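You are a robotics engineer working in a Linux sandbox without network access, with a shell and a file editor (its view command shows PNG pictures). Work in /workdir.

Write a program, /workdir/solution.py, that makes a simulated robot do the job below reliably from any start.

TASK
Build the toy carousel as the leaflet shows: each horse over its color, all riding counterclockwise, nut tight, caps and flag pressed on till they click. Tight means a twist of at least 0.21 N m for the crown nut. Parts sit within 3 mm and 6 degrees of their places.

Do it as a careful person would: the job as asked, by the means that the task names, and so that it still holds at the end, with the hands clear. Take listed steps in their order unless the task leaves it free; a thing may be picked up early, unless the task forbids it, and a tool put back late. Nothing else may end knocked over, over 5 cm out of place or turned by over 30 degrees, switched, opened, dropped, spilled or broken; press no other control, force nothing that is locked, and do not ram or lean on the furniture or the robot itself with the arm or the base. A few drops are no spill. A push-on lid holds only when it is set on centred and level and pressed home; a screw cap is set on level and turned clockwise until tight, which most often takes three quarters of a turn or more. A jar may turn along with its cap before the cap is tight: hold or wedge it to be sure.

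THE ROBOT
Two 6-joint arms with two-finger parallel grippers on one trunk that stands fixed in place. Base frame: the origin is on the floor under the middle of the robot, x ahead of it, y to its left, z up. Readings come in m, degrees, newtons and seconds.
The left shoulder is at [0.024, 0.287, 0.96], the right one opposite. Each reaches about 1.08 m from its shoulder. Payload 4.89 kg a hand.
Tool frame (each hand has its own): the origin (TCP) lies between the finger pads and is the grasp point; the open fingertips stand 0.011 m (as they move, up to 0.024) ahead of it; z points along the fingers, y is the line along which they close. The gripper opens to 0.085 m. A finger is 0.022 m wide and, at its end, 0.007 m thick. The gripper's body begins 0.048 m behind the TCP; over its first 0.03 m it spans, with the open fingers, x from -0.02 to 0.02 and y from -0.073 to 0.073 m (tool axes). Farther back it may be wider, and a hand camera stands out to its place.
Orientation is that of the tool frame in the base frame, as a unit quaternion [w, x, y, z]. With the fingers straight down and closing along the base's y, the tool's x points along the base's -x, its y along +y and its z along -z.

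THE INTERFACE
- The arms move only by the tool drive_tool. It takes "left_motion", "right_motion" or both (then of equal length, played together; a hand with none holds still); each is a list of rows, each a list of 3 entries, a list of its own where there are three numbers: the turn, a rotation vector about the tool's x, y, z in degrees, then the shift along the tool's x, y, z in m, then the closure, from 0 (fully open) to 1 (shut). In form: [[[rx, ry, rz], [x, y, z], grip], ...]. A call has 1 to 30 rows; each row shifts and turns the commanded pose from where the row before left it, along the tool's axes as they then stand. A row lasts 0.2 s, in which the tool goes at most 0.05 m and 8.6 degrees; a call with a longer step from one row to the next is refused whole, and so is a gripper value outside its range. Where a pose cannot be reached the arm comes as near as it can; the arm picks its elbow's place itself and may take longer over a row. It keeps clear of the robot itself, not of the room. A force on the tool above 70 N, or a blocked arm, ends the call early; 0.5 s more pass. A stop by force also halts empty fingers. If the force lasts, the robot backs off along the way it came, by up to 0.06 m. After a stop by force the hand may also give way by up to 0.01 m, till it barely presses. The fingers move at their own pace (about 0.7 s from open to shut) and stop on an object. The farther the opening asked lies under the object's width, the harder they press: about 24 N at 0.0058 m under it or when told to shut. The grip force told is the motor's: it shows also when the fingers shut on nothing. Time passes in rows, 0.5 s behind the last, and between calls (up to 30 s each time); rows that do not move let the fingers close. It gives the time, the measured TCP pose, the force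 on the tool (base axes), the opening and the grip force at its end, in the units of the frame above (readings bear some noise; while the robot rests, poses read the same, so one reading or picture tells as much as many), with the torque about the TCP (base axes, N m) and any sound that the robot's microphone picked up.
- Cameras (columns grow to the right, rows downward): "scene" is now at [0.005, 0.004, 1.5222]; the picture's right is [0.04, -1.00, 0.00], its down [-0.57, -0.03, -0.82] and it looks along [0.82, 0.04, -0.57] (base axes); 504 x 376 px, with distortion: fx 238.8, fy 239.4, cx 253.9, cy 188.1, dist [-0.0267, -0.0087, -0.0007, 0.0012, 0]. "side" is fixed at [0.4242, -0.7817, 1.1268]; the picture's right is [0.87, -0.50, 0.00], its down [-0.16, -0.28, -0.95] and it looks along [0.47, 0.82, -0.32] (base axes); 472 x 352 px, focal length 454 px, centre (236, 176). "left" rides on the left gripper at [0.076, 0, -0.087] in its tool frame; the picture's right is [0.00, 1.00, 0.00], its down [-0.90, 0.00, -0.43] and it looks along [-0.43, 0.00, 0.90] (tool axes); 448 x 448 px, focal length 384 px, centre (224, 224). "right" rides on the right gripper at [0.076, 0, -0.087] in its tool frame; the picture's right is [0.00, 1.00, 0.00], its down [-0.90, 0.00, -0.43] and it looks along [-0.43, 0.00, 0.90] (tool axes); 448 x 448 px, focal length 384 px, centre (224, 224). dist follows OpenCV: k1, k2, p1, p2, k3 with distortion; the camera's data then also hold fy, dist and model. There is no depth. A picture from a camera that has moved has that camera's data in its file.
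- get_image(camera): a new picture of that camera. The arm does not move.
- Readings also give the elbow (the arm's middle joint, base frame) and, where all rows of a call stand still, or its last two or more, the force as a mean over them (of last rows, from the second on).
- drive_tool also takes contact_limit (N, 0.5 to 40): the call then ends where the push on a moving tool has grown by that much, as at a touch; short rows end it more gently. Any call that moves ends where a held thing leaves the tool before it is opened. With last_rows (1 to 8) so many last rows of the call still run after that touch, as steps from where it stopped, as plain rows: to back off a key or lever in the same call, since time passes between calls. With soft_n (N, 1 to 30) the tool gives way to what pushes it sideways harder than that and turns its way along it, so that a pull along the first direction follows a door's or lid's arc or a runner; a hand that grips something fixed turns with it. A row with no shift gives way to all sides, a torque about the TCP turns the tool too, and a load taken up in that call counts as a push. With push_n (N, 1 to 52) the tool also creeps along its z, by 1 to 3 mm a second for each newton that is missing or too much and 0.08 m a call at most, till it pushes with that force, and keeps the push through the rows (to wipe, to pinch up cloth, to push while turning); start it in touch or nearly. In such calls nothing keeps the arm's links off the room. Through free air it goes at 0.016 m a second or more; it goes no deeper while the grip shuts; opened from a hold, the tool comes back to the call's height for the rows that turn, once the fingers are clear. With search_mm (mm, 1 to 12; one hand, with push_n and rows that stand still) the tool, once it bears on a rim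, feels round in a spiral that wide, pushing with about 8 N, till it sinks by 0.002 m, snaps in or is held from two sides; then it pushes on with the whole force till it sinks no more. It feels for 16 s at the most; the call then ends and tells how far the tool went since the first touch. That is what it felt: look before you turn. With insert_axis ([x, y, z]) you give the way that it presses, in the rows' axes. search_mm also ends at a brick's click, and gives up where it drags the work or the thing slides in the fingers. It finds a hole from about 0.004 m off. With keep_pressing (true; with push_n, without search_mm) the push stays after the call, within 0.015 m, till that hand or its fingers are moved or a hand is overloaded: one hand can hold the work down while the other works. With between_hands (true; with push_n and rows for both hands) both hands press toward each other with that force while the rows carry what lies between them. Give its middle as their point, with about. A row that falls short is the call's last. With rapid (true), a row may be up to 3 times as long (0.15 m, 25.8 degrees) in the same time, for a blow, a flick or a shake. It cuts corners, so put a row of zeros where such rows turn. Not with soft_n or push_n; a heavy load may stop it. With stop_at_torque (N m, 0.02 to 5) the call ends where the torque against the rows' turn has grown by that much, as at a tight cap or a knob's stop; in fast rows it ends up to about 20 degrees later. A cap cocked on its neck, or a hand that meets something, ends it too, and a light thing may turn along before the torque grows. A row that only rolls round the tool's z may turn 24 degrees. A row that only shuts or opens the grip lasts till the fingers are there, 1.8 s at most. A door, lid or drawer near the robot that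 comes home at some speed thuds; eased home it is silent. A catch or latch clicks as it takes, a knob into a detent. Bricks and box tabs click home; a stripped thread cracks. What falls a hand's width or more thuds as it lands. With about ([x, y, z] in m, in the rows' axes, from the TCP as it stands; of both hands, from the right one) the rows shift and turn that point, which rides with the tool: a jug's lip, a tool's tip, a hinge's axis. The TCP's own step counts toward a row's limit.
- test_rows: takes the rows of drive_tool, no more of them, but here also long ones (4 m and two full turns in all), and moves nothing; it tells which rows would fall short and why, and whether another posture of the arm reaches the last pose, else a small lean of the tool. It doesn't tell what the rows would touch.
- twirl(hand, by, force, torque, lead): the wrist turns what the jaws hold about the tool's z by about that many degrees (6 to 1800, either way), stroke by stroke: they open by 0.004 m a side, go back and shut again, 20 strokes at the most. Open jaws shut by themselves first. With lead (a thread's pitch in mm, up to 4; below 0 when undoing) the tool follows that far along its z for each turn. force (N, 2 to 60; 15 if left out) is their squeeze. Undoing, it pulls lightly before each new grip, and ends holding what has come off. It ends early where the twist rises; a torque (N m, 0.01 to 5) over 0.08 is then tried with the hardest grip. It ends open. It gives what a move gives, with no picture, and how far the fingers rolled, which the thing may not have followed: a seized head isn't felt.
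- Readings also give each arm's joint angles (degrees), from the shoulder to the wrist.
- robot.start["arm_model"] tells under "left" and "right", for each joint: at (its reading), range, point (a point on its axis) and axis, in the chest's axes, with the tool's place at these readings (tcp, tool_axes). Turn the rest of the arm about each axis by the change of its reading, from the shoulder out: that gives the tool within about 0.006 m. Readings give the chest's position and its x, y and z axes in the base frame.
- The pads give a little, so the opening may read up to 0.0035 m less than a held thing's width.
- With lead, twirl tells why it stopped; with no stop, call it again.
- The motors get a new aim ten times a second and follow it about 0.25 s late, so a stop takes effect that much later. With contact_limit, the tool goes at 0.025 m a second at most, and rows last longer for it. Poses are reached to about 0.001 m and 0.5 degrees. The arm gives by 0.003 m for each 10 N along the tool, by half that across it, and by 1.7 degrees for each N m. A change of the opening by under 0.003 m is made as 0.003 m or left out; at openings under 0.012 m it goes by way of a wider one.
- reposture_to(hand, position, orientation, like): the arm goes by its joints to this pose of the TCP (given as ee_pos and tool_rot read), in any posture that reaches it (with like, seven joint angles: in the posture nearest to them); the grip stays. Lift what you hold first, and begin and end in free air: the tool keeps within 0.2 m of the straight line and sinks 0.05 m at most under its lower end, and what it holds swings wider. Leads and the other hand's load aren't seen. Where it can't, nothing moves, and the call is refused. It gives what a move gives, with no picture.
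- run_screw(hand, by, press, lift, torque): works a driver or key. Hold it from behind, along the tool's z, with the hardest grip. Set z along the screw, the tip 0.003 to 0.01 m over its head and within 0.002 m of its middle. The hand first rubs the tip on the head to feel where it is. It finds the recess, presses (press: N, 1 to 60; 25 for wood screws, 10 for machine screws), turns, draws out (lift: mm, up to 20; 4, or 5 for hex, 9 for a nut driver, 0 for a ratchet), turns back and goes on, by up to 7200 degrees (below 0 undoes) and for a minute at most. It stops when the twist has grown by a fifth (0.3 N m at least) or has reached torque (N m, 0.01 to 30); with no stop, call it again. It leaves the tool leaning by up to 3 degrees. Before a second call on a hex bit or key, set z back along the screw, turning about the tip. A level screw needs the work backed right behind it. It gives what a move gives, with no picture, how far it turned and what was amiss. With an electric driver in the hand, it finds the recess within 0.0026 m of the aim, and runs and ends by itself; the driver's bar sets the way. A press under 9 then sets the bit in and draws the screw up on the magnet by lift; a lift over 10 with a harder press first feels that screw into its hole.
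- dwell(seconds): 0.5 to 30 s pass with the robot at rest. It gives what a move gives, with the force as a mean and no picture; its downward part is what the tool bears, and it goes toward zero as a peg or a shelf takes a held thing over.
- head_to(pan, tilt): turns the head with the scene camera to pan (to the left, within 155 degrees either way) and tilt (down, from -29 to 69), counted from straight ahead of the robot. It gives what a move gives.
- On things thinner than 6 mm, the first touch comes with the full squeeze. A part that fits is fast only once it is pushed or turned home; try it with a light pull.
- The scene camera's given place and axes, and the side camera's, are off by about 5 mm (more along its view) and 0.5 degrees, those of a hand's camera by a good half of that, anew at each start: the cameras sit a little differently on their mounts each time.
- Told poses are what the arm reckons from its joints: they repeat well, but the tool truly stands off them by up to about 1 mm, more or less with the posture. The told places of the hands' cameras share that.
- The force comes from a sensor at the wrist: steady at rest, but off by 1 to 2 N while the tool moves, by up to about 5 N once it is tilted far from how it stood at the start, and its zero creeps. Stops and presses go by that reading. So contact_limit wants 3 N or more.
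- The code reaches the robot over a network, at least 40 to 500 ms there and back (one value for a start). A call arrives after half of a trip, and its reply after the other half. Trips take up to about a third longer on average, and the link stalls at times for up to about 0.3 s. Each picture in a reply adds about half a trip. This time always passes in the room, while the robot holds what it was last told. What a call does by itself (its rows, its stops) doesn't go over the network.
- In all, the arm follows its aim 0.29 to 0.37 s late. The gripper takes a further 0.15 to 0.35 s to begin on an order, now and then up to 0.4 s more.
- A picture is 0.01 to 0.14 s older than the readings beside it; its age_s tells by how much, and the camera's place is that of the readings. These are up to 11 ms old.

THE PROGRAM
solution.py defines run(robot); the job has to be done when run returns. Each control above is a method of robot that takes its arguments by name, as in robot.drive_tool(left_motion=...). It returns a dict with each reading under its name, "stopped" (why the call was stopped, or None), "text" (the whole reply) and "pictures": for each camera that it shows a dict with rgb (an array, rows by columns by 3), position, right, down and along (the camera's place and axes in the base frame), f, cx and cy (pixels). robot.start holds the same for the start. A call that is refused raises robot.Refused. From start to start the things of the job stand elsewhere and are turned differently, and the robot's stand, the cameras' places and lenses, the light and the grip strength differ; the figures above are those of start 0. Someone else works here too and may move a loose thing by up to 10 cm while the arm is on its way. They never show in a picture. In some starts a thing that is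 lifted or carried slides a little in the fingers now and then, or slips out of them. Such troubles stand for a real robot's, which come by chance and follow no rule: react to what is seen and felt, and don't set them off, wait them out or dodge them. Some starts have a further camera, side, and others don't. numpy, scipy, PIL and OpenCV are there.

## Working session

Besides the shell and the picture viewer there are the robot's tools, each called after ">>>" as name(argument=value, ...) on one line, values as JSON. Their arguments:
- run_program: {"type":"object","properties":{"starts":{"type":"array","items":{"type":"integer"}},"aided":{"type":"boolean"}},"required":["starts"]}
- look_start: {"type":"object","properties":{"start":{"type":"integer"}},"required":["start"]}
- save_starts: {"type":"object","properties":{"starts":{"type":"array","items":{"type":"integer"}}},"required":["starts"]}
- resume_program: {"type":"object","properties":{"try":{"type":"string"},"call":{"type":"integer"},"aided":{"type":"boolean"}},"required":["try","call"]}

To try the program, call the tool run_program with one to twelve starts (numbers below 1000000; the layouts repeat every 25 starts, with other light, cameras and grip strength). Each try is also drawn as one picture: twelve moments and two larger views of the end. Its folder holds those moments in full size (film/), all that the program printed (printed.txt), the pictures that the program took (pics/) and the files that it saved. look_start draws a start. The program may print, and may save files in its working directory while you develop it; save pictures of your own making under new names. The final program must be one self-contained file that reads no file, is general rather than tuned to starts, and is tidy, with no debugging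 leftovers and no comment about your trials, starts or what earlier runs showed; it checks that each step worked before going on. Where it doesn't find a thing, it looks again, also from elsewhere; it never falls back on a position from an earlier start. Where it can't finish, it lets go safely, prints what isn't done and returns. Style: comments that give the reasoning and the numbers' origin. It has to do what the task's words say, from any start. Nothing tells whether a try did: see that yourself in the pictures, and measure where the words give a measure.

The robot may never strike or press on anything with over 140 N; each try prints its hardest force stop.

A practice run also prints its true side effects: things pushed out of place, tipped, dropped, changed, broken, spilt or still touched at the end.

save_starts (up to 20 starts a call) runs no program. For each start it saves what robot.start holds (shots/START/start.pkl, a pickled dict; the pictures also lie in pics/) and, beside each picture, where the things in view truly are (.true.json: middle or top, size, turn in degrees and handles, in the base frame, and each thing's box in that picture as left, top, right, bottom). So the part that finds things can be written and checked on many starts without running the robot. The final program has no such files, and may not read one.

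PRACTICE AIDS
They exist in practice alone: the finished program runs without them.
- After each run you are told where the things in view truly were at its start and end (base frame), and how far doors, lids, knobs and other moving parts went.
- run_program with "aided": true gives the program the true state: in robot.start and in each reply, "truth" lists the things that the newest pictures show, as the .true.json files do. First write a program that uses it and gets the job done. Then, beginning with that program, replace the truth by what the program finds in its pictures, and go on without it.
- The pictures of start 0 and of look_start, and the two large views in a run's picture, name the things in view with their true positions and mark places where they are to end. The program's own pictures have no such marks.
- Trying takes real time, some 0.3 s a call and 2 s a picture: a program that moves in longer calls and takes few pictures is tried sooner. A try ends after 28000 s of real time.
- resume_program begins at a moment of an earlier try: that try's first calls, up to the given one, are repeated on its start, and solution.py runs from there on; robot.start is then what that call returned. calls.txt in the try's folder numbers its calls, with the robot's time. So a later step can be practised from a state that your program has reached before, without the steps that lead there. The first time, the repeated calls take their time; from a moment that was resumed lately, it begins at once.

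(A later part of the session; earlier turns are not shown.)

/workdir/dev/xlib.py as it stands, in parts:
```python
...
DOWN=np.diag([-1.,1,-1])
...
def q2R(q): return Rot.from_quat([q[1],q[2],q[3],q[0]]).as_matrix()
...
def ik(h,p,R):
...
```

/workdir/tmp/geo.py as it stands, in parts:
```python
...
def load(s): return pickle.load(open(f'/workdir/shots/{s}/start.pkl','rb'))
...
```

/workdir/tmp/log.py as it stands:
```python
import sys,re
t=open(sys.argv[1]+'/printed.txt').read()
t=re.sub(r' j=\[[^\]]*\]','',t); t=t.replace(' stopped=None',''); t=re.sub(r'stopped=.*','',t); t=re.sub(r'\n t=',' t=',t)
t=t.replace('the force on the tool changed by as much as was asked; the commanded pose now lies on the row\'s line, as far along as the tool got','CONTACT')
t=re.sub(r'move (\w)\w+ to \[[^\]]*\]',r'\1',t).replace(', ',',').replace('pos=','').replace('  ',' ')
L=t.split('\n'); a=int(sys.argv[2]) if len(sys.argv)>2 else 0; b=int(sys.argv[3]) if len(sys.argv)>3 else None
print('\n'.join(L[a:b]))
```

View /workdir/tmp/a.png

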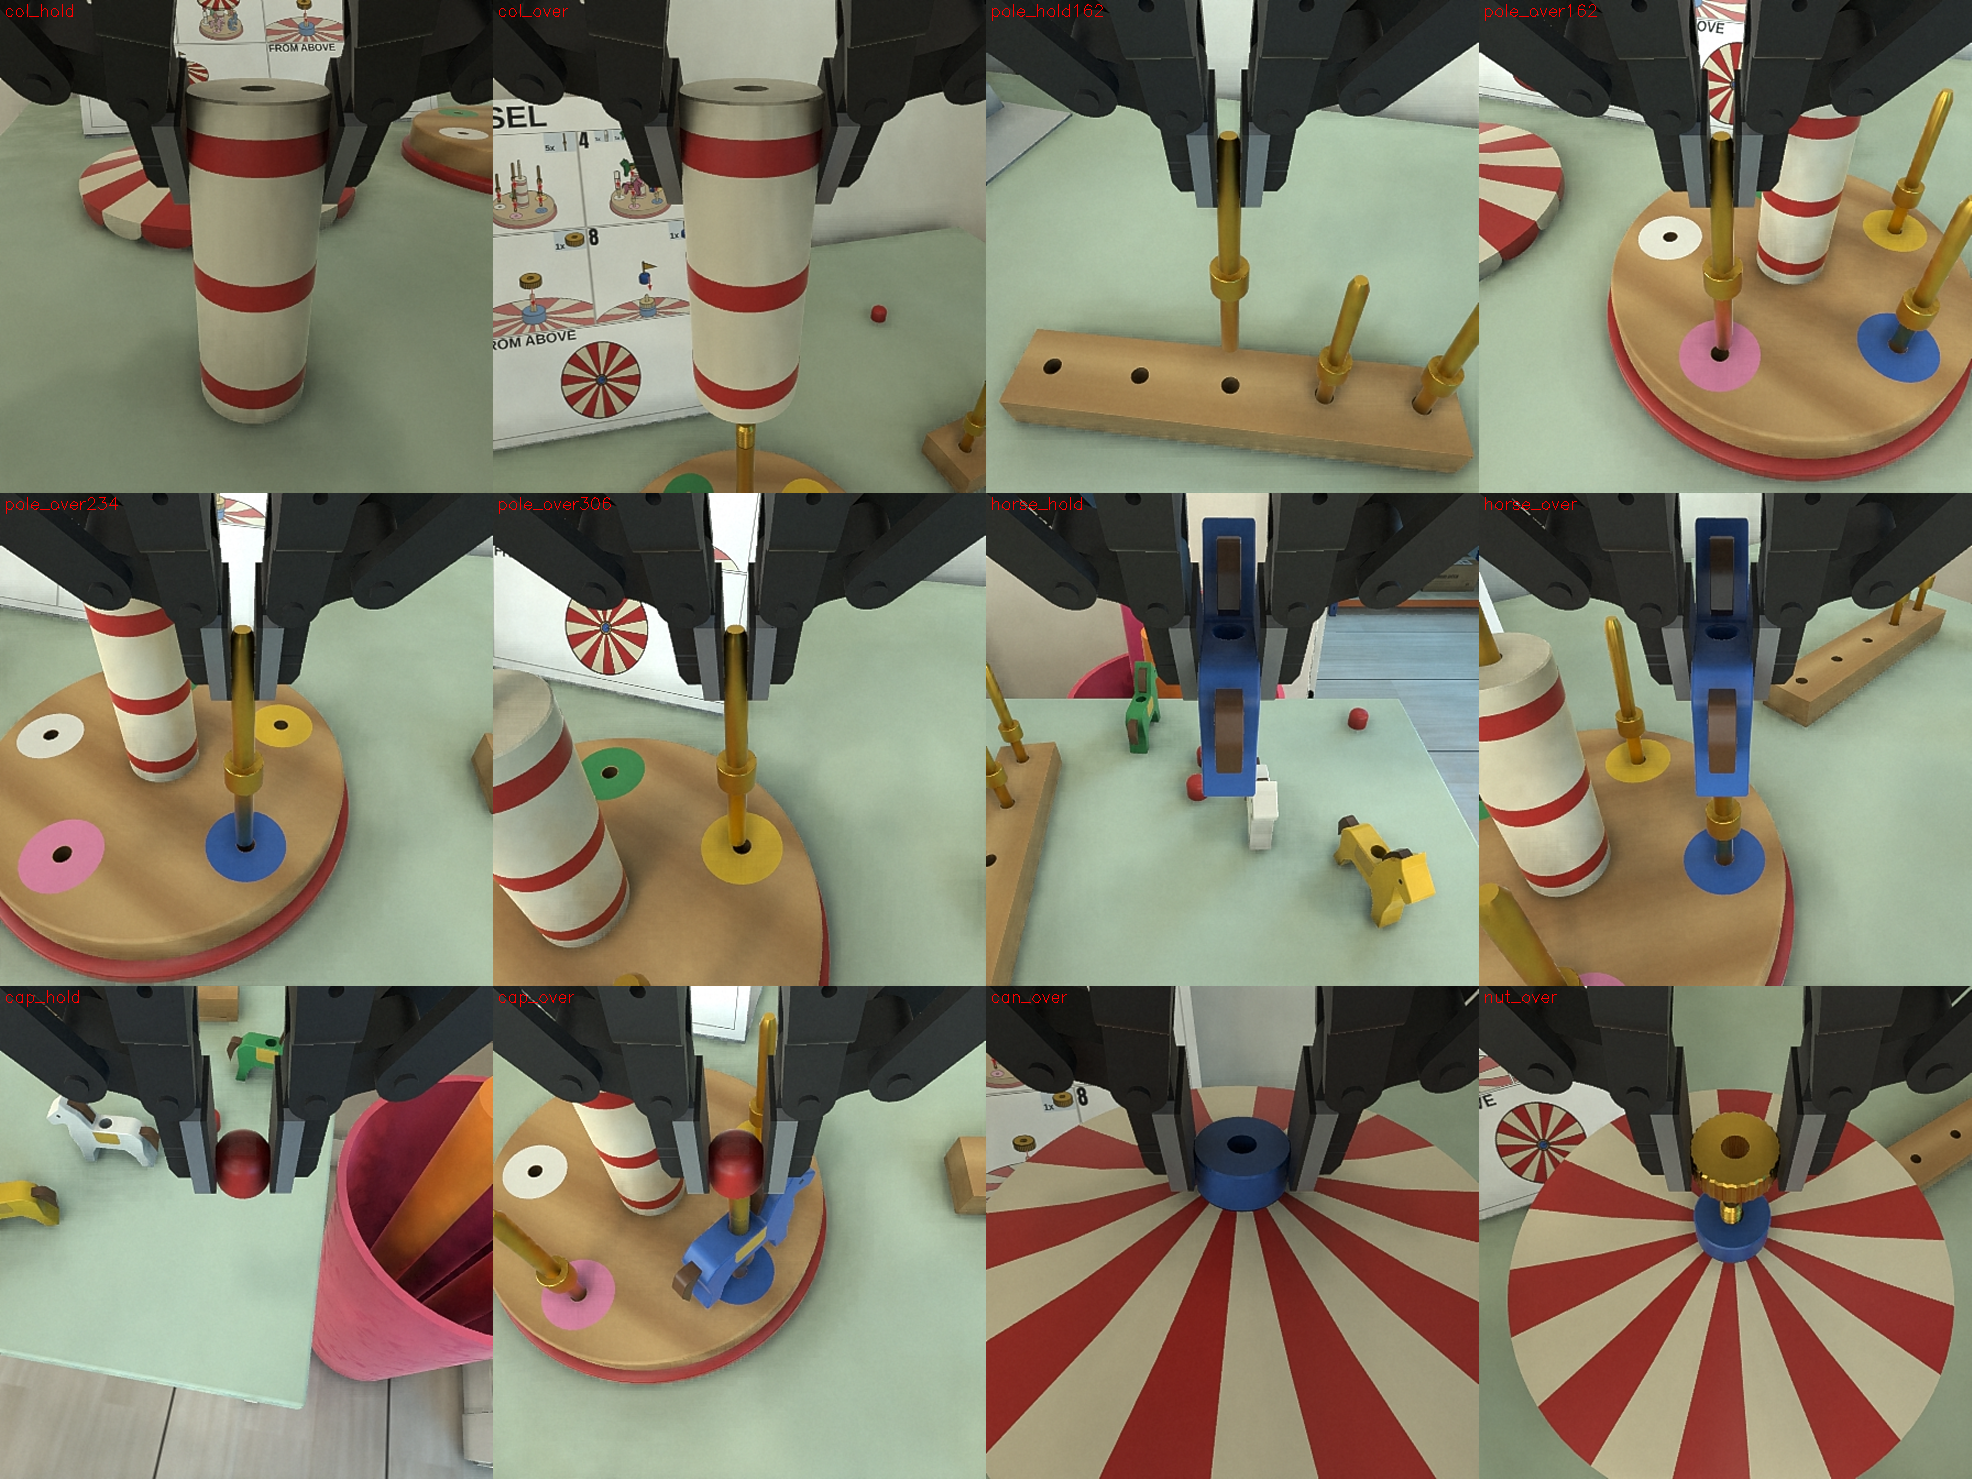

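```bash
cd /workdir; python - <<'E'
import pickle,glob,numpy as np,sys
sys.path.insert(0,'dev')
from xlib import *
np.set_printoptions(precision=4,suppress=True,linewidth=150)
for h in('left','right'):
    M=[]
    for s in range(25):
        d=pickle.load(open(f'shots/{s}/start.pkl','rb')); p=d['pictures'][h]
        R=q2R(d[h+'_tool_rot']); C=np.stack([p['right'],p['down'],p['along']],1)
        M.append(np.r_[R.T@(p['position']-d[h+'_ee_pos']),R.T@C[:,2],R.T@C[:,0]])
    M=np.array(M); print(h,M.mean(0),M.std(0))
    M=[]
    for f in glob.glob('runs/00[567]_start20/*.pkl'):
        d=pickle.load(open(f,'rb'))
        if h not in d['pictures']: continue
        p=d['pictures'][h]
        R=q2R(d[h+'_tool_rot']); C=np.stack([p['right'],p['down'],p['along']],1)
        M.append(np.r_[R.T@(p['position']-d[h+'_ee_pos']),R.T@C[:,2],R.T@C[:,0]])
    M=np.array(M); print(' run',len(M),np.median(M,0),M.std(0))
E
python tmp/log.py runs/007_start20 0 45 | cut -c1-210; head -c 1500 runs/007_start20/calls.txt; cat runs/004_start0/pics/005_left.json
```

```text
left [ 0.0763 -0.     -0.087  -0.4305  0.      0.9026 -0.0001  1.     -0.0001] [0.0004 0.0004 0.0002 0.001  0.0009 0.0005 0.0007 0.     0.0009]
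 run 47 [ 0.0765 -0.0003 -0.087  -0.4297  0.0008  0.9029  0.0006  1.     -0.0006] [0.0003 0.0003 0.0003 0.0007 0.0009 0.0004 0.001  0.     0.001 ]
right [ 0.0764  0.     -0.0862 -0.4305  0.0001  0.9026 -0.0003  1.     -0.0002] [0.0003 0.0003 0.0002 0.0008 0.001  0.0004 0.001  0.     0.0008]
 run 35 [ 0.0767 -0.0002 -0.0862 -0.4298  0.0005  0.9029  0.0002  1.     -0.0006] [0.0003 0.0002 0.0002 0.0008 0.0006 0.0004 0.0009 0.     0.0007]
r err [0.3 0.3 0.4] ang 0.11 t=206.3 [0.7774,0.0843,1.0057] F=[-1.2,-1.0,-0.2] T=[0.12,-0.16,0.01] w=0.0296 ff=0.1
--- horse
r err [0.5 0.1 0.6] ang 0.36 t=210.3 [0.7655,-0.1848,0.9345] F=[0.1,-0.1,0.1] T=[0.0,0.03,0.02] w=0.0429 ff=0.0
r err [-1.  0.3 0.1] ang 0.38 t=212.1 [0.764,-0.1846,0.834] F=[-0.2,-0.8,0.1] T=[0.1,-0.01,0.05] w=0.0429 ff=0.0
r err [-0.8 0.2 -0.5] ang 0.38 t=213.7 [0.7642,-0.1847,0.7834] F=[-0.1,-0.3,0.2] T=[0.03,0.01,0.05] w=0.0429 ff=0.0
grip t=215.5 [0.7642,-0.1847,0.7836] F=[-0.3,-0.2,0.3] T=[0.01,0.0,0.05] w=0.0159 ff=28.4
r err [-0.2 0.2 -0.6] ang 0.38 t=217.6 [0.7648,-0.1847,0.9433] F=[-0.7,0.4,-0.5] T=[-0.1,-0.07,0.06] w=0.0159 ff=28.7
r err [-0.6 0.5 0.2] ang 0.28 t=220.4 [0.8023,0.0125,0.9121] F=[-0.5,-0.1,-0.2] T=[0.0,-0.05,0.02] w=0.0159 ff=29.0
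r err [-0.3 0.3 -0.1] ang 0.36 t=221.8 [0.8026,0.0123,0.8868] F=[-0.3,0.3,0.6] T=[-0.02,0.02,0.01] w=0.0159 ff=28.5
r err [ 0.1 -0.5 5.7] ang 0.36 t=227.2 [0.803,0.0115,0.8276] F=[-0.7,0.0,1.4] T=[0.0,-0.03,0.02] w=0.0159 ff=28.6 
  | stopped in row 22 (right hand): CONTACT
 still t=228.6 [0.803,0.0115,0.8277] F=[-0.5,-0.1,0.6] T=[0.01,-0.02,0.02] w=0.0159 ff=28.5
grip t=230.3 [0.803,0.0115,0.8276] F=[-0.6,0.0,0.5] T=[0.02,-0.03,0.02] w=0.0252 ff=0.1
r err [ 0.7 0.1 -0.1] ang 0.00 t=232.1 [0.8037,0.0116,0.9475] F=[-0.4,0.4,-0.1] T=[-0.06,-0.05,0.0] w=0.0252 ff=0.0
[{'name': 'horse pole','centre': [0.808,0.009,0.804],'size': [0.015,0.015,0.108],'yaw': -171.0,'tilt': 0,'foot_top_z': [0.75,0.858]},{'name': 'carousel horse','centre': [0.624,-0.081,0.772],'size': [0.075,0.016
--- cap
r err [ 1.3 -0.5 0.8] ang 0.32 t=235.5 [0.6403,-0.4025,0.9173] F=[-1.3,0.2,0.3] T=[-0.05,-0.16,0.0] w=0.0425 ff=0.0
r err [ 1.2 -0.3 1.1] ang 0.34 t=237.3 [0.6402,-0.4023,0.7976] F=[-0.7,-0.1,0.6] T=[0.0,-0.1,0.0] w=0.0425 ff=0.0
r err [ 1. -0.3 0.8] ang 0.32 t=238.7 [0.64,-0.4023,0.7673] F=[-1.1,-0.6,0.0] T=[0.08,-0.16,0.02] w=0.0425 ff=0.0
grip t=240.9 [0.64,-0.4023,0.7674] F=[-1.0,-0.5,-0.1] T=[0.06,-0.15,0.01] w=0.0181 ff=28.9
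r err [ 1.5 -0.4 1.5] ang 0.32 t=243.1 [0.6405,-0.4024,0.928] F=[-0.9,-0.4,0.8] T=[0.04,-0.13,0.0] w=0.0181 ff=28.7
r err [0.6 0.5 0.5] ang 0.32 t=246.9 [0.8076,0.0095,0.9305] F=[-1.1,-0.7,0.3] T=[0.09,-0.15,0.01] w=0.0181 ff=28.4
r err [0.4 0.3 0.3] ang 0.32 t=248.5 [0.8074,0.0093,0.8893] F=[-1.1,-0.5,0.1] T=[0.06,-0.16,0.02] w=0.0181 ff=29.1
r err [ 0.7 0.3 17.3] ang 0.32 t=251.1 [0.8077,0.0093,0.8773] F=[-0.6,-0.5,1.5] T=[0.04,-0.09,0.0] w=0.0181 ff=28.9 
  | stopped in row 9 (right hand): CONTACT
 still t=252.5 [0.8077,0.0093,0.8773] F=[-0.5,-0.7,0.5] T=[0.07,-0.08,0.01] w=0.0181 ff=28.7
r err [0.1 0.1 1.4] ang 0.11 t=254.1 [0.8078,0.0094,0.8772] F=[-0.3,-0.4,3.4] T=[0.04,-0.04,0.01] w=0.0181 ff=29.4
r err [-0.1 0.2 2.9] ang 0.11 t=255.7 [0.8076,0.0095,0.8772] F=[-0.6,-0.4,5.5] T=[0.02,-0.08,0.01] w=0.0181 ff=28.9
r err [0.2 0.3 4.3] ang 0.11 t=257.3 [0.8079,0.0096,0.8771] F=[-0.2,-0.3,7.3] T=[0.01,-0.02,0.01] w=0.0181 ff=28.7
r err [ 0.1 -0.1 5.7] ang 0.23 t=258.9 [0.8078,0.0092,0.877] F=[-1.1,-0.6,10.3] T=[0.07,-0.15,0.01] w=0.0181 ff=28.7
r err [-0.3 0.2 7.1] ang 0.34 t=260.5 [0.8074,0.0095,0.8769] F=[-1.0,-0.5,11.7] T=[0.06,-0.13,0.01] w=0.0181 ff=28.5
r err [0.6 0.6 7.8] ang 0.34 t=262.1 [0.8083,0.0099,0.8761] F=[-1.0,-1.0,14.2] T=[0.05,-0.1,-0.01] w=0.0178 ff=28.9
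  | heard: snap
r err [0.4 0.4 9.2] ang 0.46 t=263.6 [0.8081,0.0097,0.876] F=[-0.7,-0.9,15.4] T=[0.08,-0.1,-0.01] w=0.0178 ff=29.0
r err [0. 0.1 7.5] ang 0.34 t=265.2 [0.8077,0.0094,0.8728] F=[-1.0,-0.5,12.6] T=[0.04,-0.14,-0.01] w=0.0166 ff=28.4
r err [0.7 0.1 8.8] ang 0.23 t=266.8 [0.8084,0.0094,0.8726] F=[-1.5,-0.9,15.3] T=[0.02,-0.06,0.0] w=0.0166 ff=29.1
r err [ 0.5 0.3 10.3] ang 0.36 t=268.4 [0.8082,0.0096,0.8726] F=[-1.4,-0.9,17.1] T=[-0.02,-0.07,0.0] w=0.0166 ff=28.9
r err [ 0.8 0.3 11.7] ang 0.57 t=270.0 [0.8085,0.0096,0.8725] F=[-1.2,-0.7,20.3] T=[-0.03,-0.1,0.0] w=0.0166 ff=28.8
r err [ 1.2 -0.1 13. ] ang 0.57 t=271.6 [0.8089,0.0092,0.8723] F=[-1.2,-0.4,21.9] T=[-0.03,-0.15,-0.01] w=0.0163 ff=29.0
r err [ 0.8 0.5 10.2] ang 0.47 t=273.2 [0.8085,0.0098,0.868] F=[-1.0,-1.6,18.4] T=[0.08,-0.03,0.01] w=0.0163 ff=28.9
r err [ 0.9 0. 11.7] ang 0.46 t=274.8 [0.8086,0.0093,0.868] F=[-1.3,-1.0,21.4] T=[0.08,-0.07,0.01] w=0.0163 ff=28.7
r err [-1.  0.2 0.2] ang 0.32 t=276.5 [0.8076,0.0095,0.8682] F=[-0.2,-0.3,0.9] T=[0.11,-0.12,0.01] w=0.0163 ff=28.5
grip t=277.9 [0.8076,0.0095,0.8681] F=[-0.6,-1.0,-0.1] T=[0.13,-0.09,0.01] w=0.0337 ff=0.1
r err [-0.5 0.4 -0.2] ang 0.32 t=279.5 [0.8081,0.0097,0.9478] F=[-0.9,-0.2,0.0] T=[0.03,-0.14,0.0] w=0.0337 ff=0.1
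[{'name': 'pole cap','centre': [0.809,0.006,0.858],'size': [0.017,0.017,0.017],'yaw': -80.0,'tilt': 2,'foot_top_z': [0.849,0.866]},{'name': 'pole cap','centre': [0.784,-0.348,0.748],'size': [0.017,0.017,0.017],
1 2.0 s drive_tool
2 3.1 s drive_tool
3 4.8 s dwell
4 6.5 s drive_tool
5 8.2 s dwell
6 9.4 s drive_tool
7 11.5 s drive_tool
8 13.2 s dwell
9 16.2 s drive_tool
10 20.9 s drive_tool
11 22.3 s drive_tool
12 23.7 s drive_tool
13 25.3 s drive_tool
14 26.9 s drive_tool
15 28.2 s drive_tool
16 30.2 s drive_tool
17 32.1 s drive_tool
18 33.8 s drive_tool
19 33.9 s get_image
20 35.6 s drive_tool
21 37.0 s drive_tool
22 39.0 s drive_tool
23 39.1 s get_image
24 41.8 s drive_tool
25 45.1 s drive_tool
26 46.8 s drive_tool
27 46.9 s get_image
28 51.0 s drive_tool
29 52.4 s drive_tool
30 53.6 s drive_tool
31 55.0 s drive_tool
32 55.1 s get_image
33 56.8 s drive_tool
34 58.2 s drive_tool
35 60.8 s drive_tool
36 63.7 s drive_tool
37 65.3 s drive_tool
38 66.7 s drive_tool
39 68.1 s drive_tool
40 69.4 s drive_tool
41 70.8 s drive_tool
42 72.4 s drive_tool
43 75.0 s drive_tool
44 75.1 s get_image
45 77.3 s drive_tool
46 78.9 s drive_tool
47 80.3 s drive_tool
48 80.4 s get_image
49 84.2 s drive_tool
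50 85.6 s drive_tool
51 87.2 s drive_tool
52 88.7 s drive_tool
53 90.3 s drive_tool
54 90.4 s get_image
55 92.1 s drive_tool
56 93.7 s drive_tool
57 95.2 s drive_tool
58 96.8 s drive_tool
59 99.3 s drive_tool
60 100.8 s drive_tool
61 102.4 s drive_tool
62 103.6 s drive_tool
63 106.0 s drive_tool
64 107.6 s drive_tool
65 109.0 s drive_tool
66 110.4 s drive_tool
67 112.0 s drive_tool
68 113.4 s drive_tool
69 115.0 s drive_tool
70 117.5 s drive_tool
71 117.6 s get_image
72 119.9 s drive_tool
73 121.4 s dr{"position": [0.698, 0.3433, 0.9906], "right": [0.0686, 0.9977, 0.0058], "down": [0.4149, -0.0338, 0.9092], "along": [0.9072, -0.0599, -0.4163], "f": 384.2, "cx": 224.0, "cy": 224.0, "age_s": 0.125}
```

```bash
cd /workdir; python - <<'E'
import pickle,glob,numpy as np,sys
sys.path.insert(0,'dev')
from xlib import *
np.set_printoptions(precision=4,suppress=True,linewidth=150)
for h in('left','right'):
    M=[];N=[]
    for s in range(25):
        d=pickle.load(open(f'shots/{s}/start.pkl','rb')); p=d['pictures'][h]; m=d['arm_model'][h]
        R=np.array(m['tool_axes']).T; C=np.stack([p['right'],p['down'],p['along']],1)
        t=np.array(m['tcp'])+[0,0,.96]
        M.append(np.r_[R.T@(p['position']-t),R.T@C[:,2],R.T@C[:,0]]); N.append(t-d[h+'_ee_pos'])
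    M=np.array(M); print(h,M.mean(0),M.std(0),np.mean(N,0),np.std(N,0))
P=np.array(m['point']); print(np.linalg.norm(np.diff(P,axis=0),axis=1), np.linalg.norm(P[-1]-m['tcp']))
# reach of the deck's middle with a vertical tool
import json
for s in range(25):
    t=json.load(open(f'shots/{s}/pics/000_scene.true.json'))
    if isinstance(t,dict): t=t.get('things',t)
    dk=[a for a in t if 'deck' in a['name']][0]['centre']
    q=[[ik(h,[dk[0],dk[1],z],DOWN) for z in(0.955,0.99)] for h in('left','right')]
    print(s,dk[:2],[[None if a is None else round(a[3]) for a in b] for b in q])
E
```

```text
left [ 0.0763 -0.0001 -0.0871 -0.4304 -0.      0.9027 -0.0004  1.     -0.0002] [0.0003 0.0004 0.0001 0.0008 0.0008 0.0004 0.0005 0.     0.0008] [-0.      0.0002 -0.    ] [0.0001 0.0001 0.0001]
right [ 0.0764 -0.0001 -0.0862 -0.4304 -0.0001  0.9026 -0.0005  1.     -0.0002] [0.0003 0.0003 0.0001 0.0008 0.0008 0.0004 0.0006 0.     0.0007] [0.0001 0.0002 0.    ] [0.0001 0.0002 0.0001]
[0.138  0.     0.4448 0.392  0.127  0.1414] 0.14210007037295935
0 [0.801, 0.078] [[49, 45], [None, None]]
1 [0.785, 0.063] [[51, 47], [26, 17]]
2 [0.848, 0.044] [[24, 15], [None, None]]
3 [0.807, 0.089] [[49, 44], [None, None]]
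4 [0.843, -0.028] [[None, None], [23, 12]]
5 [0.824, -0.011] [[22, 10], [28, 21]]
6 [0.834, -0.021] [[6, None], [26, 17]]
7 [0.85, 0.014] [[11, None], [None, None]]
8 [0.815, 0.079] [[45, 40], [None, None]]
9 [0.817, 0.058] [[41, 36], [None, None]]
10 [0.814, 0.021] [[35, 29], [24, 15]]
11 [0.807, -0.024] [[27, 19], [38, 33]]
12 [0.871, -0.097] [[None, None], [24, 15]]
13 [0.866, -0.039] [[None, None], [4, None]]
14 [0.84, 0.098] [[39, 34], [None, None]]
15 [0.859, -0.056] [[None, None], [21, 9]]
16 [0.793, 0.064] [[49, 45], [21, 8]]
17 [0.783, -0.066] [[26, 17], [52, 48]]
18 [0.825, 0.083] [[42, 37], [None, None]]
19 [0.817, 0.051] [[40, 34], [4, None]]
20 [0.849, 0.065] [[29, 22], [None, None]]
21 [0.816, 0.059] [[41, 36], [None, None]]
22 [0.837, 0.077] [[37, 31], [None, None]]
23 [0.861, -0.117] [[None, None], [33, 27]]
24 [0.812, 0.1] [[49, 44], [None, None]]
```

```bash
mkdir -p /workdir/src && cd /workdir/src && cat > a_geom.py <<'E'
import cv2
import numpy as np
from scipy.ndimage import gaussian_filter1d
from scipy.spatial.transform import Rotation

MM = 1e-3
UP = np.array([0.0, 0.0, 1.0])


# ---------------------------------------------------------------------------------------
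# Poses are 4 x 4 matrices (or stacks of them), lengths metres, angles degrees.
# ---------------------------------------------------------------------------------------

def pose(turn=(0, 0, 0), place=(0, 0, 0)):
    """A pose from a rotation vector (or a stack of them) and a position."""
    turn, place = np.broadcast_arrays(np.asarray(turn, float), np.asarray(place, float))
    T = np.zeros(turn.shape[:-1] + (4, 4))
    R = Rotation.from_rotvec(np.radians(turn).reshape(-1, 3)).as_matrix()
    T[..., :3, :3] = R.reshape(turn.shape + (3,))
    T[..., :3, 3] = place
    T[..., 3, 3] = 1
    return T


def shift(x=0.0, y=0.0, z=0.0):
    return pose(place=(x, y, z))


def spin(angle):
    return pose(np.multiply.outer(angle, UP))


def pitch(angle):
    return pose(np.multiply.outer(angle, (0, 1, 0)))


def moved(T, by):
    """The pose T, shifted in the base frame."""
    T = T.copy()
    T[..., :3, 3] += by
    return T


def inv(T):
    return np.linalg.inv(T)


def put(T, points):
    """Points (n x 3) of a body, where the pose (or each of the poses) T puts them."""
    return points @ np.swapaxes(T[..., :3, :3], -1, -2) + T[..., None, :3, 3]


def turn_of(T):
    return Rotation.from_matrix(T[..., :3, :3]).as_rotvec(degrees=True)


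def norm(v):
    return np.linalg.norm(v, axis=-1)


def unit(v):
    return v / np.maximum(norm(v)[..., None], 1e-12)


def wrap(angle):
    return (angle + 180) % 360 - 180


def bearing(v):
    return np.degrees(np.arctan2(v[..., 1], v[..., 0]))


def lean(T):
    """The angle between a body's z axis and the vertical."""
    return np.degrees(np.arccos(np.clip(T[..., 2, 2], -1, 1)))


def stood_up(T):
    """The nearest pose to T whose z axis is vertical."""
    axis = unit(np.cross(T[:3, 2], UP)) if T[2, 2] > -0.9999 else T[:3, 0]
    return pose(axis * lean(T), T[:3, 3]) @ moved(T, -T[:3, 3])


def chain(a, b, radius, count):
    """Balls (x, y, z, radius) in a row from a to b."""
    return np.c_[np.linspace(a, b, count), np.full(count, radius)]


# The tool with its fingers straight down, closing along the base's y.
DOWN = pitch(180)


def tool_at(place, heading=0.0, tilt=0.0):
    """The tool at a place; its fingers swing by tilt from straight down toward heading."""
    return moved(spin(heading) @ pitch(-np.asarray(tilt)) @ DOWN, place)


class Trouble(Exception):
    """A step did not work; the caller looks again and tries anew."""
E
cat > b_shapes.py <<'E'


# ---------------------------------------------------------------------------------------
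# The kit. All figures here are millimetres, measured on the parts with the hand cameras.
# A part's frame has its origin under the middle of its bore and z up along the bore.
# ---------------------------------------------------------------------------------------

class Turned:
    """A solid of revolution. Each (r, z, colour) starts a stretch of its outline, which
    runs outward along the bottom, up the side and inward along the top."""

    def __init__(self, outline, at=(0, 0, 0)):
        self.rz = np.array([p[:2] for p in outline], float) * MM
        self.colours = [p[2] for p in outline[:-1]]
        self.at = np.array(at, float) * MM

    def hits(self, eye, rays):
        """For each ray from eye: how far it goes to each stretch (inf where it misses)."""
        eye = eye - self.at
        (r0, z0), (dr, dz) = self.rz[:-1].T, np.diff(self.rz, axis=0).T
        flat, climb = rays[:, :2], rays[:, 2:]
        a, b, c = (flat ** 2).sum(1)[:, None], (flat @ eye[:2])[:, None], eye[:2] @ eye[:2]
        # On a cone's face, dz * radius equals u + v * distance: a quadratic.
        u, v = r0 * dz + dr * (eye[2] - z0), dr * climb
        root = dz ** 2 * (b * b - a * c) + a * u * u - 2 * b * u * v + c * v * v
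        far = np.full(root.shape, np.inf)
        with np.errstate(all='ignore'):
            for sign in (1, -1):
                t = (u * v - dz ** 2 * b + sign * dz * np.sqrt(root)) / (dz ** 2 * a - v * v)
                r, z = np.sqrt(a * t * t + 2 * b * t + c) - r0, eye[2] + t * climb - z0
                along = (r * dr + z * dz) / (dr ** 2 + dz ** 2)
                on = (t > 0) & (along >= 0) & (along <= 1) & (abs(r * dz - z * dr) < 1e-9)
                far = np.where(on & (t < far), t, far)
        return far

    def edges(self, eye, spacing):
        """Points on the lines that may show as edges from eye, with their directions."""
        eye = eye - self.at
        step = np.diff(self.rz, axis=0)
        out = unit(step[:, ::-1] * (1, -1))
        reach, toward = norm(eye[:2]), np.arctan2(eye[1], eye[0])
        points, directions = [], []
        for i, (r, z) in enumerate(self.rz):
            if r == 0:
                continue
            count = int(np.clip(2 * np.pi * r / spacing, 12, 120))
            a = np.arange(count) * 2 * np.pi / count
            sides = [k for k in (i - 1, i) if 0 <= k < len(step)]
            faces = [out[k, 0] * (reach * np.cos(a - toward) - r) + out[k, 1] * (eye[2] - z) > 0
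                     for k in sides]
            plain = len(sides) == 2 and self.colours[i - 1] == self.colours[i]
            a = a[faces[0] ^ faces[1] if plain else faces[0] | faces[-1]]
            points.append(np.c_[r * np.cos(a), r * np.sin(a), z + 0 * a])
            directions.append(np.c_[-np.sin(a), np.cos(a), 0 * a])
        for (r, z), (dr, dz), (nr, nz) in zip(self.rz, step, out):
            cosine = (r * nr - nz * (eye[2] - z)) / (nr * reach) if nr > 0.01 else 2
            if abs(cosine) < 1:
                count = int(np.hypot(dr, dz) / spacing) + 1
                s = (np.arange(count)[:, None] + 0.5) / count
                for a in (toward + np.arccos(cosine), toward - np.arccos(cosine)):
                    way = np.array([dr * np.cos(a), dr * np.sin(a), dz])
                    points.append((r * np.cos(a), r * np.sin(a), z) + s * way)
                    directions.append(unit(way) + 0 * s)
        return np.vstack(points) + self.at, np.vstack(directions)

    def corners(self):
        a = np.radians(np.arange(0, 360, 22.5))
        return np.vstack([np.c_[r * np.cos(a), r * np.sin(a), z + 0 * a]
                          for r, z in self.rz if r > 0]) + self.at


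class Plate:
    """An outline in x and z, drawn out between two values of y."""

    def __init__(self, outline, y, colour):
        self.xz = np.array(outline, float) * MM
        self.y = np.array(y, float) * MM
        self.colours = [colour]

    def hits(self, eye, rays):
        start, step = self.xz - eye[::2], np.roll(self.xz, -1, 0) - self.xz
        x, y, z = rays.T[:, :, None]
        with np.errstate(all='ignore'):
            # Seen along y, a ray crosses the outline at t. Between the two faces it is
            # inside after an odd number of crossings (counted from its far end).
            across = x * step[:, 1] - z * step[:, 0]
            t = (start[:, 0] * step[:, 1] - start[:, 1] * step[:, 0]) / across
            along = (start[:, 0] * z - start[:, 1] * x) / across
            first, last = np.sort((self.y - eye[1]) / y, axis=1).T[:, :, None]
            first = np.maximum(first, 0)
            crossed = (along >= 0) & (along < 1) & (t > first)
            far = np.where(crossed, t, np.inf).min(1, keepdims=True)
            far = np.where(crossed.sum(1, keepdims=True) % 2, first, far)
        return np.where(far < last, far, np.inf)

    def edges(self, eye, spacing):
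        front, back = self.corners().reshape(2, -1, 3)
        starts = np.vstack([front, back, front])
        steps = np.vstack([np.roll(front, -1, 0), np.roll(back, -1, 0), back]) - starts
        counts = (norm(steps) / spacing).astype(int) + 1
        line = np.repeat(np.arange(len(steps)), counts)
        s = np.concatenate([(np.arange(n) + 0.5) / n for n in counts])
        return starts[line] + s[:, None] * steps[line], unit(steps)[line]

    def corners(self):
        return np.vstack([np.insert(self.xz, 1, y, axis=1) for y in self.y])


def box(x, y, z, colour):
    return Plate([(x[0], z[0]), (x[1], z[0]), (x[1], z[1]), (x[0], z[1])], y, colour)


class Shape:
    """Solids for the cameras, and balls that cover them for keeping clear."""

    def __init__(self, solids, balls=None, is_round=False):
        self.solids, self.is_round = solids, is_round
        self.balls = None if balls is None else np.vstack(balls) * MM
        self.corners = np.vstack([s.corners() for s in solids])
        self.middle = (self.corners.min(0) + self.corners.max(0)) / 2
        self.radius = norm(self.corners - self.middle).max() * 1.03
        self.height = self.corners[:, 2].max()
        self.colours = [c for s in solids for c in s.colours]


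def ring_of_balls(r, z, radius, count):
    a = np.arange(count) * 2 * np.pi / count
    return np.c_[r * np.cos(a), r * np.sin(a), z + 0 * a, radius + 0 * a]


# The discs in their order round the deck, counterclockwise from the deck's -y.
COLOURS = ('pink', 'blue', 'yellow', 'green', 'white')
SEATS = {c: spin(72 * k - 90) @ shift(72 * MM) for k, c in enumerate(COLOURS)}
RACK_HOLES = [shift(48 * MM * k, 0, 5 * MM) for k in range(-2, 3)]
DECK_TOP, HOLE_DEPTH, ROD_TOP, RACK_TOP = 30 * MM, 20 * MM, 206 * MM, 22 * MM

DECK = Shape(
    [Turned([(104, 0, 'red'), (106, 2, 'red'), (106, 8, 'red'), (104, 10, 'red'),
             (100, 10, 'wood'), (100, 28, 'wood'), (98, 30, 'wood'), (3.9, 30, 'gold'),
             (3.9, 190, 'gold'), (3, 190, 'gold'), (3, 204, 'gold'), (2, 206, 'gold'),
             (0, 206, None)])]
    + [Turned([(19, 0, c), (4.2, 0, 'dark'), (0, 0, None)], SEATS[c][:3, 3] / MM + 30.1 * UP)
       for c in COLOURS],
    [ring_of_balls(90, 16, 16, 24)], is_round=True)
RACK = Shape(
    [box((-115, 115), (-22.5, 22.5), (0, 22), 'wood')]
    + [Turned([(4.75, 0, 'dark'), (0, 0, None)], (48 * k, 0, 22.1)) for k in range(-2, 3)],
    [chain((-104, y, 10), (104, y, 10), 12, 15) for y in (-11, 11)])
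COLUMN = Shape(
    [Turned([(0, 0, 'dark'), (4.75, 0, 'cream'), (19, 0, 'cream'), (19, 7, 'red'),
             (19, 17, 'cream'), (19, 47.5, 'red'), (19, 57.5, 'cream'), (19, 88, 'red'),
             (19, 98, 'cream'), (19, 105, 'cream'), (4.75, 105, 'dark'), (0, 105, None)])],
    [chain((0, 0, 12), (0, 0, 93), 19, 7)], is_round=True)
POLE = Shape(
    [Turned([(0, 0, 'gold'), (3.9, 0, 'gold'), (3.9, 40.5, 'gold'), (7.5, 40.5, 'gold'),
             (7.5, 53, 'gold'), (3.9, 53, 'gold'), (3.9, 104.5, 'gold'), (2.4, 108, 'gold'),
             (0, 108, None)])],
    [chain((0, 0, 3), (0, 0, 105), 4, 18), chain((0, 0, 44), (0, 0, 49), 7.5, 2)],
    is_round=True)
CAP = Shape(
    [Turned([(0, 0, 'dark'), (4.3, 0, 'red'), (8.75, 0, 'red'), (8.75, 11.5, 'red'),
             (8.1, 14, 'red'), (6.2, 15.8, 'red'), (3.75, 16.5, 'red'), (0, 16.5, None)])],
    [chain((0, 0, 6), (0, 0, 8), 8.75, 2)], is_round=True)
CANOPY = Shape(
    [Turned([(104, 0, 'stripes'), (104, 12, 'stripes'), (60, 25, 'stripes'),
             (15, 42.5, 'blue'), (15, 56, 'blue'), (4.5, 56, 'dark'), (0, 56, None)])],
    [ring_of_balls(96, 7, 8, 40), ring_of_balls(60, 14, 12, 16), [(0, 0, 42, 15)]],
    is_round=True)
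NUT = Shape(
    [Turned([(0, 0, 'dark'), (4.3, 0, 'gold'), (10, 0, 'gold'), (10, 1.7, 'gold'),
             (14, 1.7, 'gold'), (14, 12, 'gold'), (4.3, 12, 'dark'), (0, 12, None)])],
    [ring_of_balls(8, 6, 6, 8)], is_round=True)
FLAG = Shape(
    [Turned([(0, 0, 'dark'), (3.6, 0, 'blue'), (10.5, 0, 'blue'), (10.5, 13, 'blue'),
             (9.3, 15.8, 'blue'), (6.5, 17, 'blue'), (1.5, 17, 'gold'), (1.5, 44, 'gold'),
             (0, 44, None)]),
     Plate([(1, 28), (25, 35), (1, 42)], (-0.4, 0.4), 'gold')],
    [[(0, 0, 8, 10.5)], chain((0, 0, 20), (0, 0, 42), 2, 7), chain((4, 0, 31), (23, 0, 35), 2, 5),
     chain((4, 0, 39), (18, 0, 36), 2, 4)])


def horse_shape(colour):
    """The horse looks along its x axis."""
    body = [(-27.7, 0), (-19.2, 0), (-16.5, 12), (-10.5, 20), (11.8, 20), (17, 12), (19, 0),
            (27.5, 0), (25.6, 14.5), (27.7, 32), (25.2, 43), (26.5, 45), (35.2, 42.3),
            (37.5, 45), (38.1, 48.5), (25.8, 59.6), (22.6, 65), (19.7, 60), (13.7, 54),
            (8.9, 40), (-18, 40), (-20.5, 39), (-25.3, 33.7), (-26, 30.4), (-24.1, 15)]
    tail = [(-24.1, 36), (-30.5, 36.8), (-32.7, 35.7), (-35.9, 26.7), (-33.3, 15), (-28.9, 29.3)]
    mane = [(9, 41), (7.3, 43.6), (10.2, 54), (16, 61), (20, 61), (13.7, 54)]
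    return Shape(
        [Plate(body, (-8, 8), colour), Plate(tail, (-3.5, 3.5), 'brown'),
         Plate(mane, (-4, 4), 'brown'), Turned([(4.7, 0, 'dark'), (0, 0, None)], (0, 0, 40.1))],
        [chain((-28, 0, 30), (20, 0, 32), 8, 7), chain((16, 0, 48), (22, 0, 57), 8, 2),
         [(31, 0, 49, 8)], chain((-22, 0, 6), (-19, 0, 19), 8, 2),
         chain((22, 0, 6), (19, 0, 19), 8, 2)])


class Part:
    """One thing on the table, with what is known of it."""

    def __init__(self, kind, shape, colour, name=None):
        self.kind, self.shape, self.colour, self.name = kind, shape, colour, name or kind
        self.pose = None    # None while it is not known where the part is
        self.seat = None    # where on the carousel it sits, once it does

    def middle(self):
        return put(self.pose, self.shape.middle[None])[0]

    def posts(self):
        """Upright cylinders (x, y, top, radius), standing on the table, that cover it."""
        if self.shape.is_round and lean(self.pose) < 8:
            rz = self.shape.solids[0].rz
            rz = np.vstack([np.linspace(a, b, 2 + int(min(abs(b - a)) / (2 * MM)))
                            for a, b in zip(rz, rz[1:])])
            rz = np.unique(rz, axis=0)
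            rz = rz[(rz[:, None] <= rz).all(2).sum(1) == 1]
            return np.c_[put(self.pose, rz[:, 1:] * UP), rz[:, 0]]
        balls = self.shape.balls
        return np.c_[put(self.pose, balls[:, :3]) + balls[:, 3:] * UP, balls[:, 3]]


def clearance(centres, radii, posts):
    """The least gap between a set of balls (... x n x 3) and the posts. As the posts reach
    down to the table, what is clear in one pose is also clear anywhere straight above it."""
    gap = np.full(centres.shape[:-1], 0.1)
    for x, y, top, radius in posts:
        above = centres[..., 2] - top
        near = above < radii + 0.03
        aside = np.hypot(centres[..., 0][near] - x, centres[..., 1][near] - y) - radius
        above = above[near]
        away = np.where(above > 0, np.hypot(np.maximum(aside, 0), above), aside)
        gap[near] = np.minimum(gap[near], away)
    return (gap - radii).min(-1)
E
cat > c_arm.py <<'E'


# ---------------------------------------------------------------------------------------
# The arms.
# ---------------------------------------------------------------------------------------

WIDE_OPEN = 85 * MM
ROW_SHIFT, ROW_TURN = 0.045, 8.0    # a little under what one row of drive_tool may do
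CAMERA_PLACE = np.array([76, 0, -87]) * MM


def fingertip(opening):
    """How far the tips stand ahead of the TCP: the pads swing on links 57.2 mm long, and
    the tips go from 11 mm (open) to 24 mm (shut)."""
    return np.sqrt((57.2 * MM) ** 2 - (opening / 2 - 4.7 * MM) ** 2) - 33 * MM + max(
        0.0, opening - 34 * MM) * 0.02 - 0.2 * MM


def hand_balls(opening):
    """Balls that cover fingers, links, body and camera (tool frame; measured in pictures
    that one hand took of the other). The pads are 22 x 37.5 x 7.5 mm."""
    h, t = opening / 2 / MM, fingertip(opening) / MM
    heel, knuckle = (h + 20, t - 49), (52 + min(h, 20) * 0.35, -62 - h * 0.6)
    finger = np.vstack(
        [chain((x, h + 3.75, t - 3.75), (x, h + 3.75, t - 34), 3.75, 5) for x in (-7.5, 0, 7.5)]
        + [chain((0, h + 7, t - 13), (0, h + 7, t - 33), 7, 3)]
        + [chain((x, h + 12, t - 40), (x, *heel), 7.5, 2) for x in (-6, 6)]
        + [chain((x, *heel), (x, *knuckle), 8, 4)[1:] for x in (-6, 6)]
        + [chain((x, h + 8, t - 44), (x, 12.7, -77), 6.5, 5) for x in (-13, 13)]
        + [[(0, 10, -66, 18), (0, 24, -82, 21)]])
    body = [chain((0, 0, -110), (0, 0, -260), 40, 6),
            [(-38, 0, -102, 23), (81, 0, -100, 21), (55, 0, -114, 16)]]
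    return np.vstack([finger, finger * (1, -1, 1, 1), *body]) * MM


def finger_shape(opening):
    """What the fingers hide from their own camera, a little oversize except at the pads."""
    h, t = opening / 2 / MM, fingertip(opening) / MM
    solids = []
    for s in (-1, 1):
        solids.append(box((-11, 11), sorted((s * h, s * (h + 9))), (t - 39, t + 0.5), 'finger'))
        for x, inner, outer, front, back in (
                (9, h + 5, h + 16, t - 5, t - 36), (14, h + 4, h + 30, t - 33, t - 60),
                (21, h + 0.5, h + 16, t - 36, t - 60), (21, min(h, 6), 76, -48, -70)):
            solids.append(box((-x, x), sorted((s * inner, s * outer)), (back, front), 'finger'))
    return Shape(solids)


class Arm:
    """One arm: its kinematics, and its motions as lists of tool poses."""

    def __init__(self, robot, name):
        self.robot, self.name, self.reading = robot, name, robot.start
        self.side = 1 if name == 'right' else -1
        model = robot.start['arm_model'][name]
        joint, axis = np.array(model['point']), np.array(model['axis'])
        self.base = joint[0] + robot.start['chest position']
        self.limits = np.delete(model['range'], 2, axis=0)
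        link = np.diff(np.vstack([joint, model['tcp']]), axis=0)
        self.upper, self.fore = norm(np.cross(link[2:4], axis[1]))
        self.offset = abs((joint[5] - joint[0]) @ axis[1])
        self.wrist = abs(link[5] @ axis[5])
        self.hand = norm(np.cross(link[5] + link[6], axis[5]))
        self.aim = self.measured()    # rows count from the commanded pose, so it is kept here
        self.opening = min(self.read('gripper_width'), WIDE_OPEN)
        self.load = None              # the part in the fingers,
        self.grasp = None             # and its pose in the tool frame

    def read(self, what):
        return np.array(self.reading[f'{self.name}_{what}'])

    def measured(self):
        turn = Rotation.from_quat(np.roll(self.read('tool_rot'), -1))
        return pose(turn.as_rotvec(degrees=True), self.read('ee_pos'))

    def joints(self, T):
        """The six joint angles for tool poses, elbow up; the elbow's is nan out of reach."""
        x, z = T[..., :3, 0], T[..., :3, 2]
        wrist = T[..., :3, 3] - self.hand * z - self.base
        with np.errstate(invalid='ignore'):
            swing = (np.arctan2(wrist[..., 1], wrist[..., 0])
                     - self.side * np.arcsin(self.offset / norm(wrist[..., :2])))
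            ahead = np.stack([np.cos(swing), np.sin(swing), 0 * swing], -1)
            across = np.cross(UP, ahead)
            link = unit(np.cross(z, across))
            end = wrist - self.wrist * link
            u, v = (end * ahead).sum(-1), end[..., 2]
            elbow = np.arccos((u * u + v * v - self.upper ** 2 - self.fore ** 2)
                              / (2 * self.upper * self.fore))
        shoulder = np.arctan2(u, v) - np.arctan2(self.fore * np.sin(elbow),
                                                 self.upper + self.fore * np.cos(elbow))
        nod = shoulder + elbow + np.arctan2(link[..., 2], (link * ahead).sum(-1))
        sway = np.pi / 2 - self.side * np.arcsin(np.clip((z * across).sum(-1), -1, 1))
        roll = np.arctan2((np.cross(x, link) * z).sum(-1), -(link * x).sum(-1))
        return np.degrees(np.stack(
            [self.side * swing, shoulder, elbow, nod, sway, self.side * roll], -1))

    def posture(self, joints):
        """The tool poses for joint angles, and the middles of balls along the outer arm."""
        swing, shoulder, elbow, nod, sway, roll = np.moveaxis(np.radians(joints), -1, 0)[..., None]
        ahead = np.cos(swing) * (1, 0, 0) + np.sin(swing) * (0, self.side, 0)
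        across = np.cross(UP, ahead)
        fore = np.sin(shoulder + elbow) * ahead + np.cos(shoulder + elbow) * UP
        end = self.base + self.upper * (np.sin(shoulder) * ahead + np.cos(shoulder) * UP)
        end = end + self.fore * fore
        link = np.cos(nod - shoulder - elbow) * ahead + np.sin(nod - shoulder - elbow) * UP
        z = np.sin(sway) * np.cross(across, link) + self.side * np.cos(sway) * across
        x = -np.cos(roll) * link - self.side * np.sin(roll) * np.cross(z, link)
        knee = end + self.side * self.offset * across
        wrist = knee + self.wrist * link
        T = pose(place=wrist + self.hand * z)
        T[..., :3, :3] = np.stack([x, np.cross(z, x), z], -1)
        return T, np.stack([end - 0.16 * fore, end - 0.08 * fore, end, (end + knee) / 2, knee,
                            (knee + wrist) / 2, wrist], -2)

    def reaches(self, joints):
        """Within the ranges, the elbow not straight, the wrist away from its singular pose."""
        inside = (joints > self.limits[:, 0] + 4) & (joints < self.limits[:, 1] - 4)
        return inside.all(-1) & (joints[..., 2] > 9) & (abs(joints[..., 4] - 90) < 65)

    def play(self, poses=(), rest=2, **options):
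        """Drive through the poses, then rest: the arm follows about 0.35 s late. Gives the
        reason of a stop, or None."""
        closure = float(np.clip(1 - self.opening / WIDE_OPEN, 0, 1))
        poses = [self.aim, *poses]
        poses += [poses[-1]] * rest
        steps = inv(poses[:-1]) @ np.array(poses[1:])
        rows = [[turn.tolist(), step[:3, 3].tolist(), closure]
                for turn, step in zip(turn_of(steps), steps)]
        calls = -(-len(rows) // 30)
        for chunk in np.array_split(np.arange(len(rows)), calls):
            self.reading = self.robot.drive_tool(
                **{self.name + '_motion': [rows[i] for i in chunk]}, **options)
            stop = self.reading['stopped']
            if stop or 'out of reach' in self.reading['text']:
                self.aim = self.measured()
                return stop or 'out of reach'
            self.aim = poses[chunk[-1] + 1]
        return None

    def line(self, goal, step=ROW_SHIFT, start=None):
        """Poses on the straight way to goal."""
        start = self.aim if start is None else start
        turn, way = turn_of(inv(start) @ goal), goal[:3, 3] - start[:3, 3]
        count = int(max(norm(way) / step, norm(turn) / ROW_TURN)) + 1
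        s = np.arange(1, count + 1)[:, None] / count
        return list(moved(start @ pose(s * turn), s * way))

    def sweep(self, first, last):
        """Joint angles on the straight way between two postures, a row apart. Going by the
        joints keeps the way within reach and never winds the wrist past its stops."""
        T = self.posture(np.linspace(first, last, 21))[0]
        steps = inv(T[:-1]) @ T[1:]
        pace = max(norm(steps[:, :3, 3]).max() / ROW_SHIFT, norm(turn_of(steps)).max() / ROW_TURN)
        return np.linspace(first, last, int(20 * pace) + 2)[1:]

    def set_opening(self, opening):
        """A row that only moves the fingers lasts till they are there."""
        self.opening = opening
        self.play(rest=1)

    def heard(self, *sounds):
        lines = [s for s in self.reading['text'].split('\n') if 'heard' in s]
        return any(sound in s for s in lines for sound in sounds)
E
cd /workdir; python - <<'E'
import pickle,numpy as np,types,time
exec(open('src/a_geom.py').read()+open('src/b_shapes.py').read()+open('src/c_arm.py').read())
np.set_printoptions(precision=4,suppress=True,linewidth=150)
for s in (3,7):
  r=types.SimpleNamespace(start=pickle.load(open(f'shots/{s}/start.pkl','rb')))
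  for h in('left','right'):
    a=Arm(r,h); print(a.upper,a.fore,a.offset,a.wrist,a.hand,a.base); q=a.joints(a.aim); print(q,a.read('joint angles'))
    T=tool_at(np.random.rand(50,3)*.2+[.5,-.1,.8],np.random.rand(50)*360,np.random.rand(50)*40); q=a.joints(T); print(np.nanmax(abs(a.posture(q)[0]-T)))
print([round(fingertip(o*MM)/MM,1) for o in (0,8,18,34,45,60,85)], len(hand_balls(0.03)))
p=Part('deck',DECK,'wood'); p.pose=shift(); print(p.posts()/MM)
p=Part('deck',CANOPY,'wood'); p.pose=shift(); print(len(p.posts()))
print(CAP.solids[0].hits(np.array([0.1,0,0.1]),unit(np.array([[-0.1,0,-0.0835],[-0.1,0,-0.095],[-.1,.02,-.1]]))))
print(horse_shape('pink').solids[0].hits(np.array([0.,0.1,0.03]),unit(np.array([[0,-1,0],[0,-1,-0.2],[.2,-1,.2]]))),horse_shape('pink').solids[0].hits(np.array([-0.1,0.001,0.03]),unit(np.array([[1,0,0],[1,0,.2],[1,.2,0]]))))
E
```

```text
0.42497563179491643 0.3919421614771549 0.13399468999999997 0.09997852999999998 0.2421134390961033 [0.0599 0.4201 0.9602]
[ 8.5535 15.4377 82.0285 97.4662 90.      8.4389] [ 8.5 15.4  0.  82.1 97.5 90.   8.5]
7.771561172376096e-16
0.42501192112771286 0.3919273052612422 0.1339656 0.10002089999999998 0.24201802423245714 [ 0.0599 -0.4199  0.9602]
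[ -8.2487  21.245   86.176  107.4374  90.1134  -8.2487] [ -8.2  21.2   0.   86.2 107.4  90.1  -8.2]
6.38378239159465e-16
0.42502028904956823 0.3920382805705051 0.13403369 0.09999241000000006 0.24204846615449027 [0.0599 0.4201 0.9601]
[  5.9794  19.9741  83.8549 103.7151  89.9881   5.9794] [  6.   19.9   0.   83.9 103.7  90.    6. ]
9.43689570931383e-16
0.4249852373887433 0.3919967327951693 0.13398651 0.10003792000000003 0.24203041315391977 [ 0.0599 -0.4199  0.9601]
[ 4.7729  9.724  87.1548 96.8788 90.      4.7729] [ 4.8  9.8  0.  87.1 96.8 90.   4.8]
6.661338147750939e-16
[np.float64(23.8), np.float64(24.0), np.float64(23.8), np.float64(22.7), np.float64(21.4), np.float64(18.6), np.float64(10.8)] 89
[[  0.    0.  206.    2. ]
 [  0.    0.  204.    3. ]
 [  0.    0.  190.    3.9]
 [  0.    0.   30.   98. ]
 [  0.    0.   28.  100. ]
 [  0.    0.   10.  104. ]
 [  0.    0.    8.  106. ]]
17
[[   inf    inf 0.1417    inf    inf    inf 0.1303]
 [   inf 0.1452    inf 0.1264    inf    inf    inf]
 [   inf    inf    inf    inf    inf    inf    inf]]
[[   inf]
 [   inf]
 [0.0956]] [[0.074 ]
 [0.1155]
 [   inf]]
```

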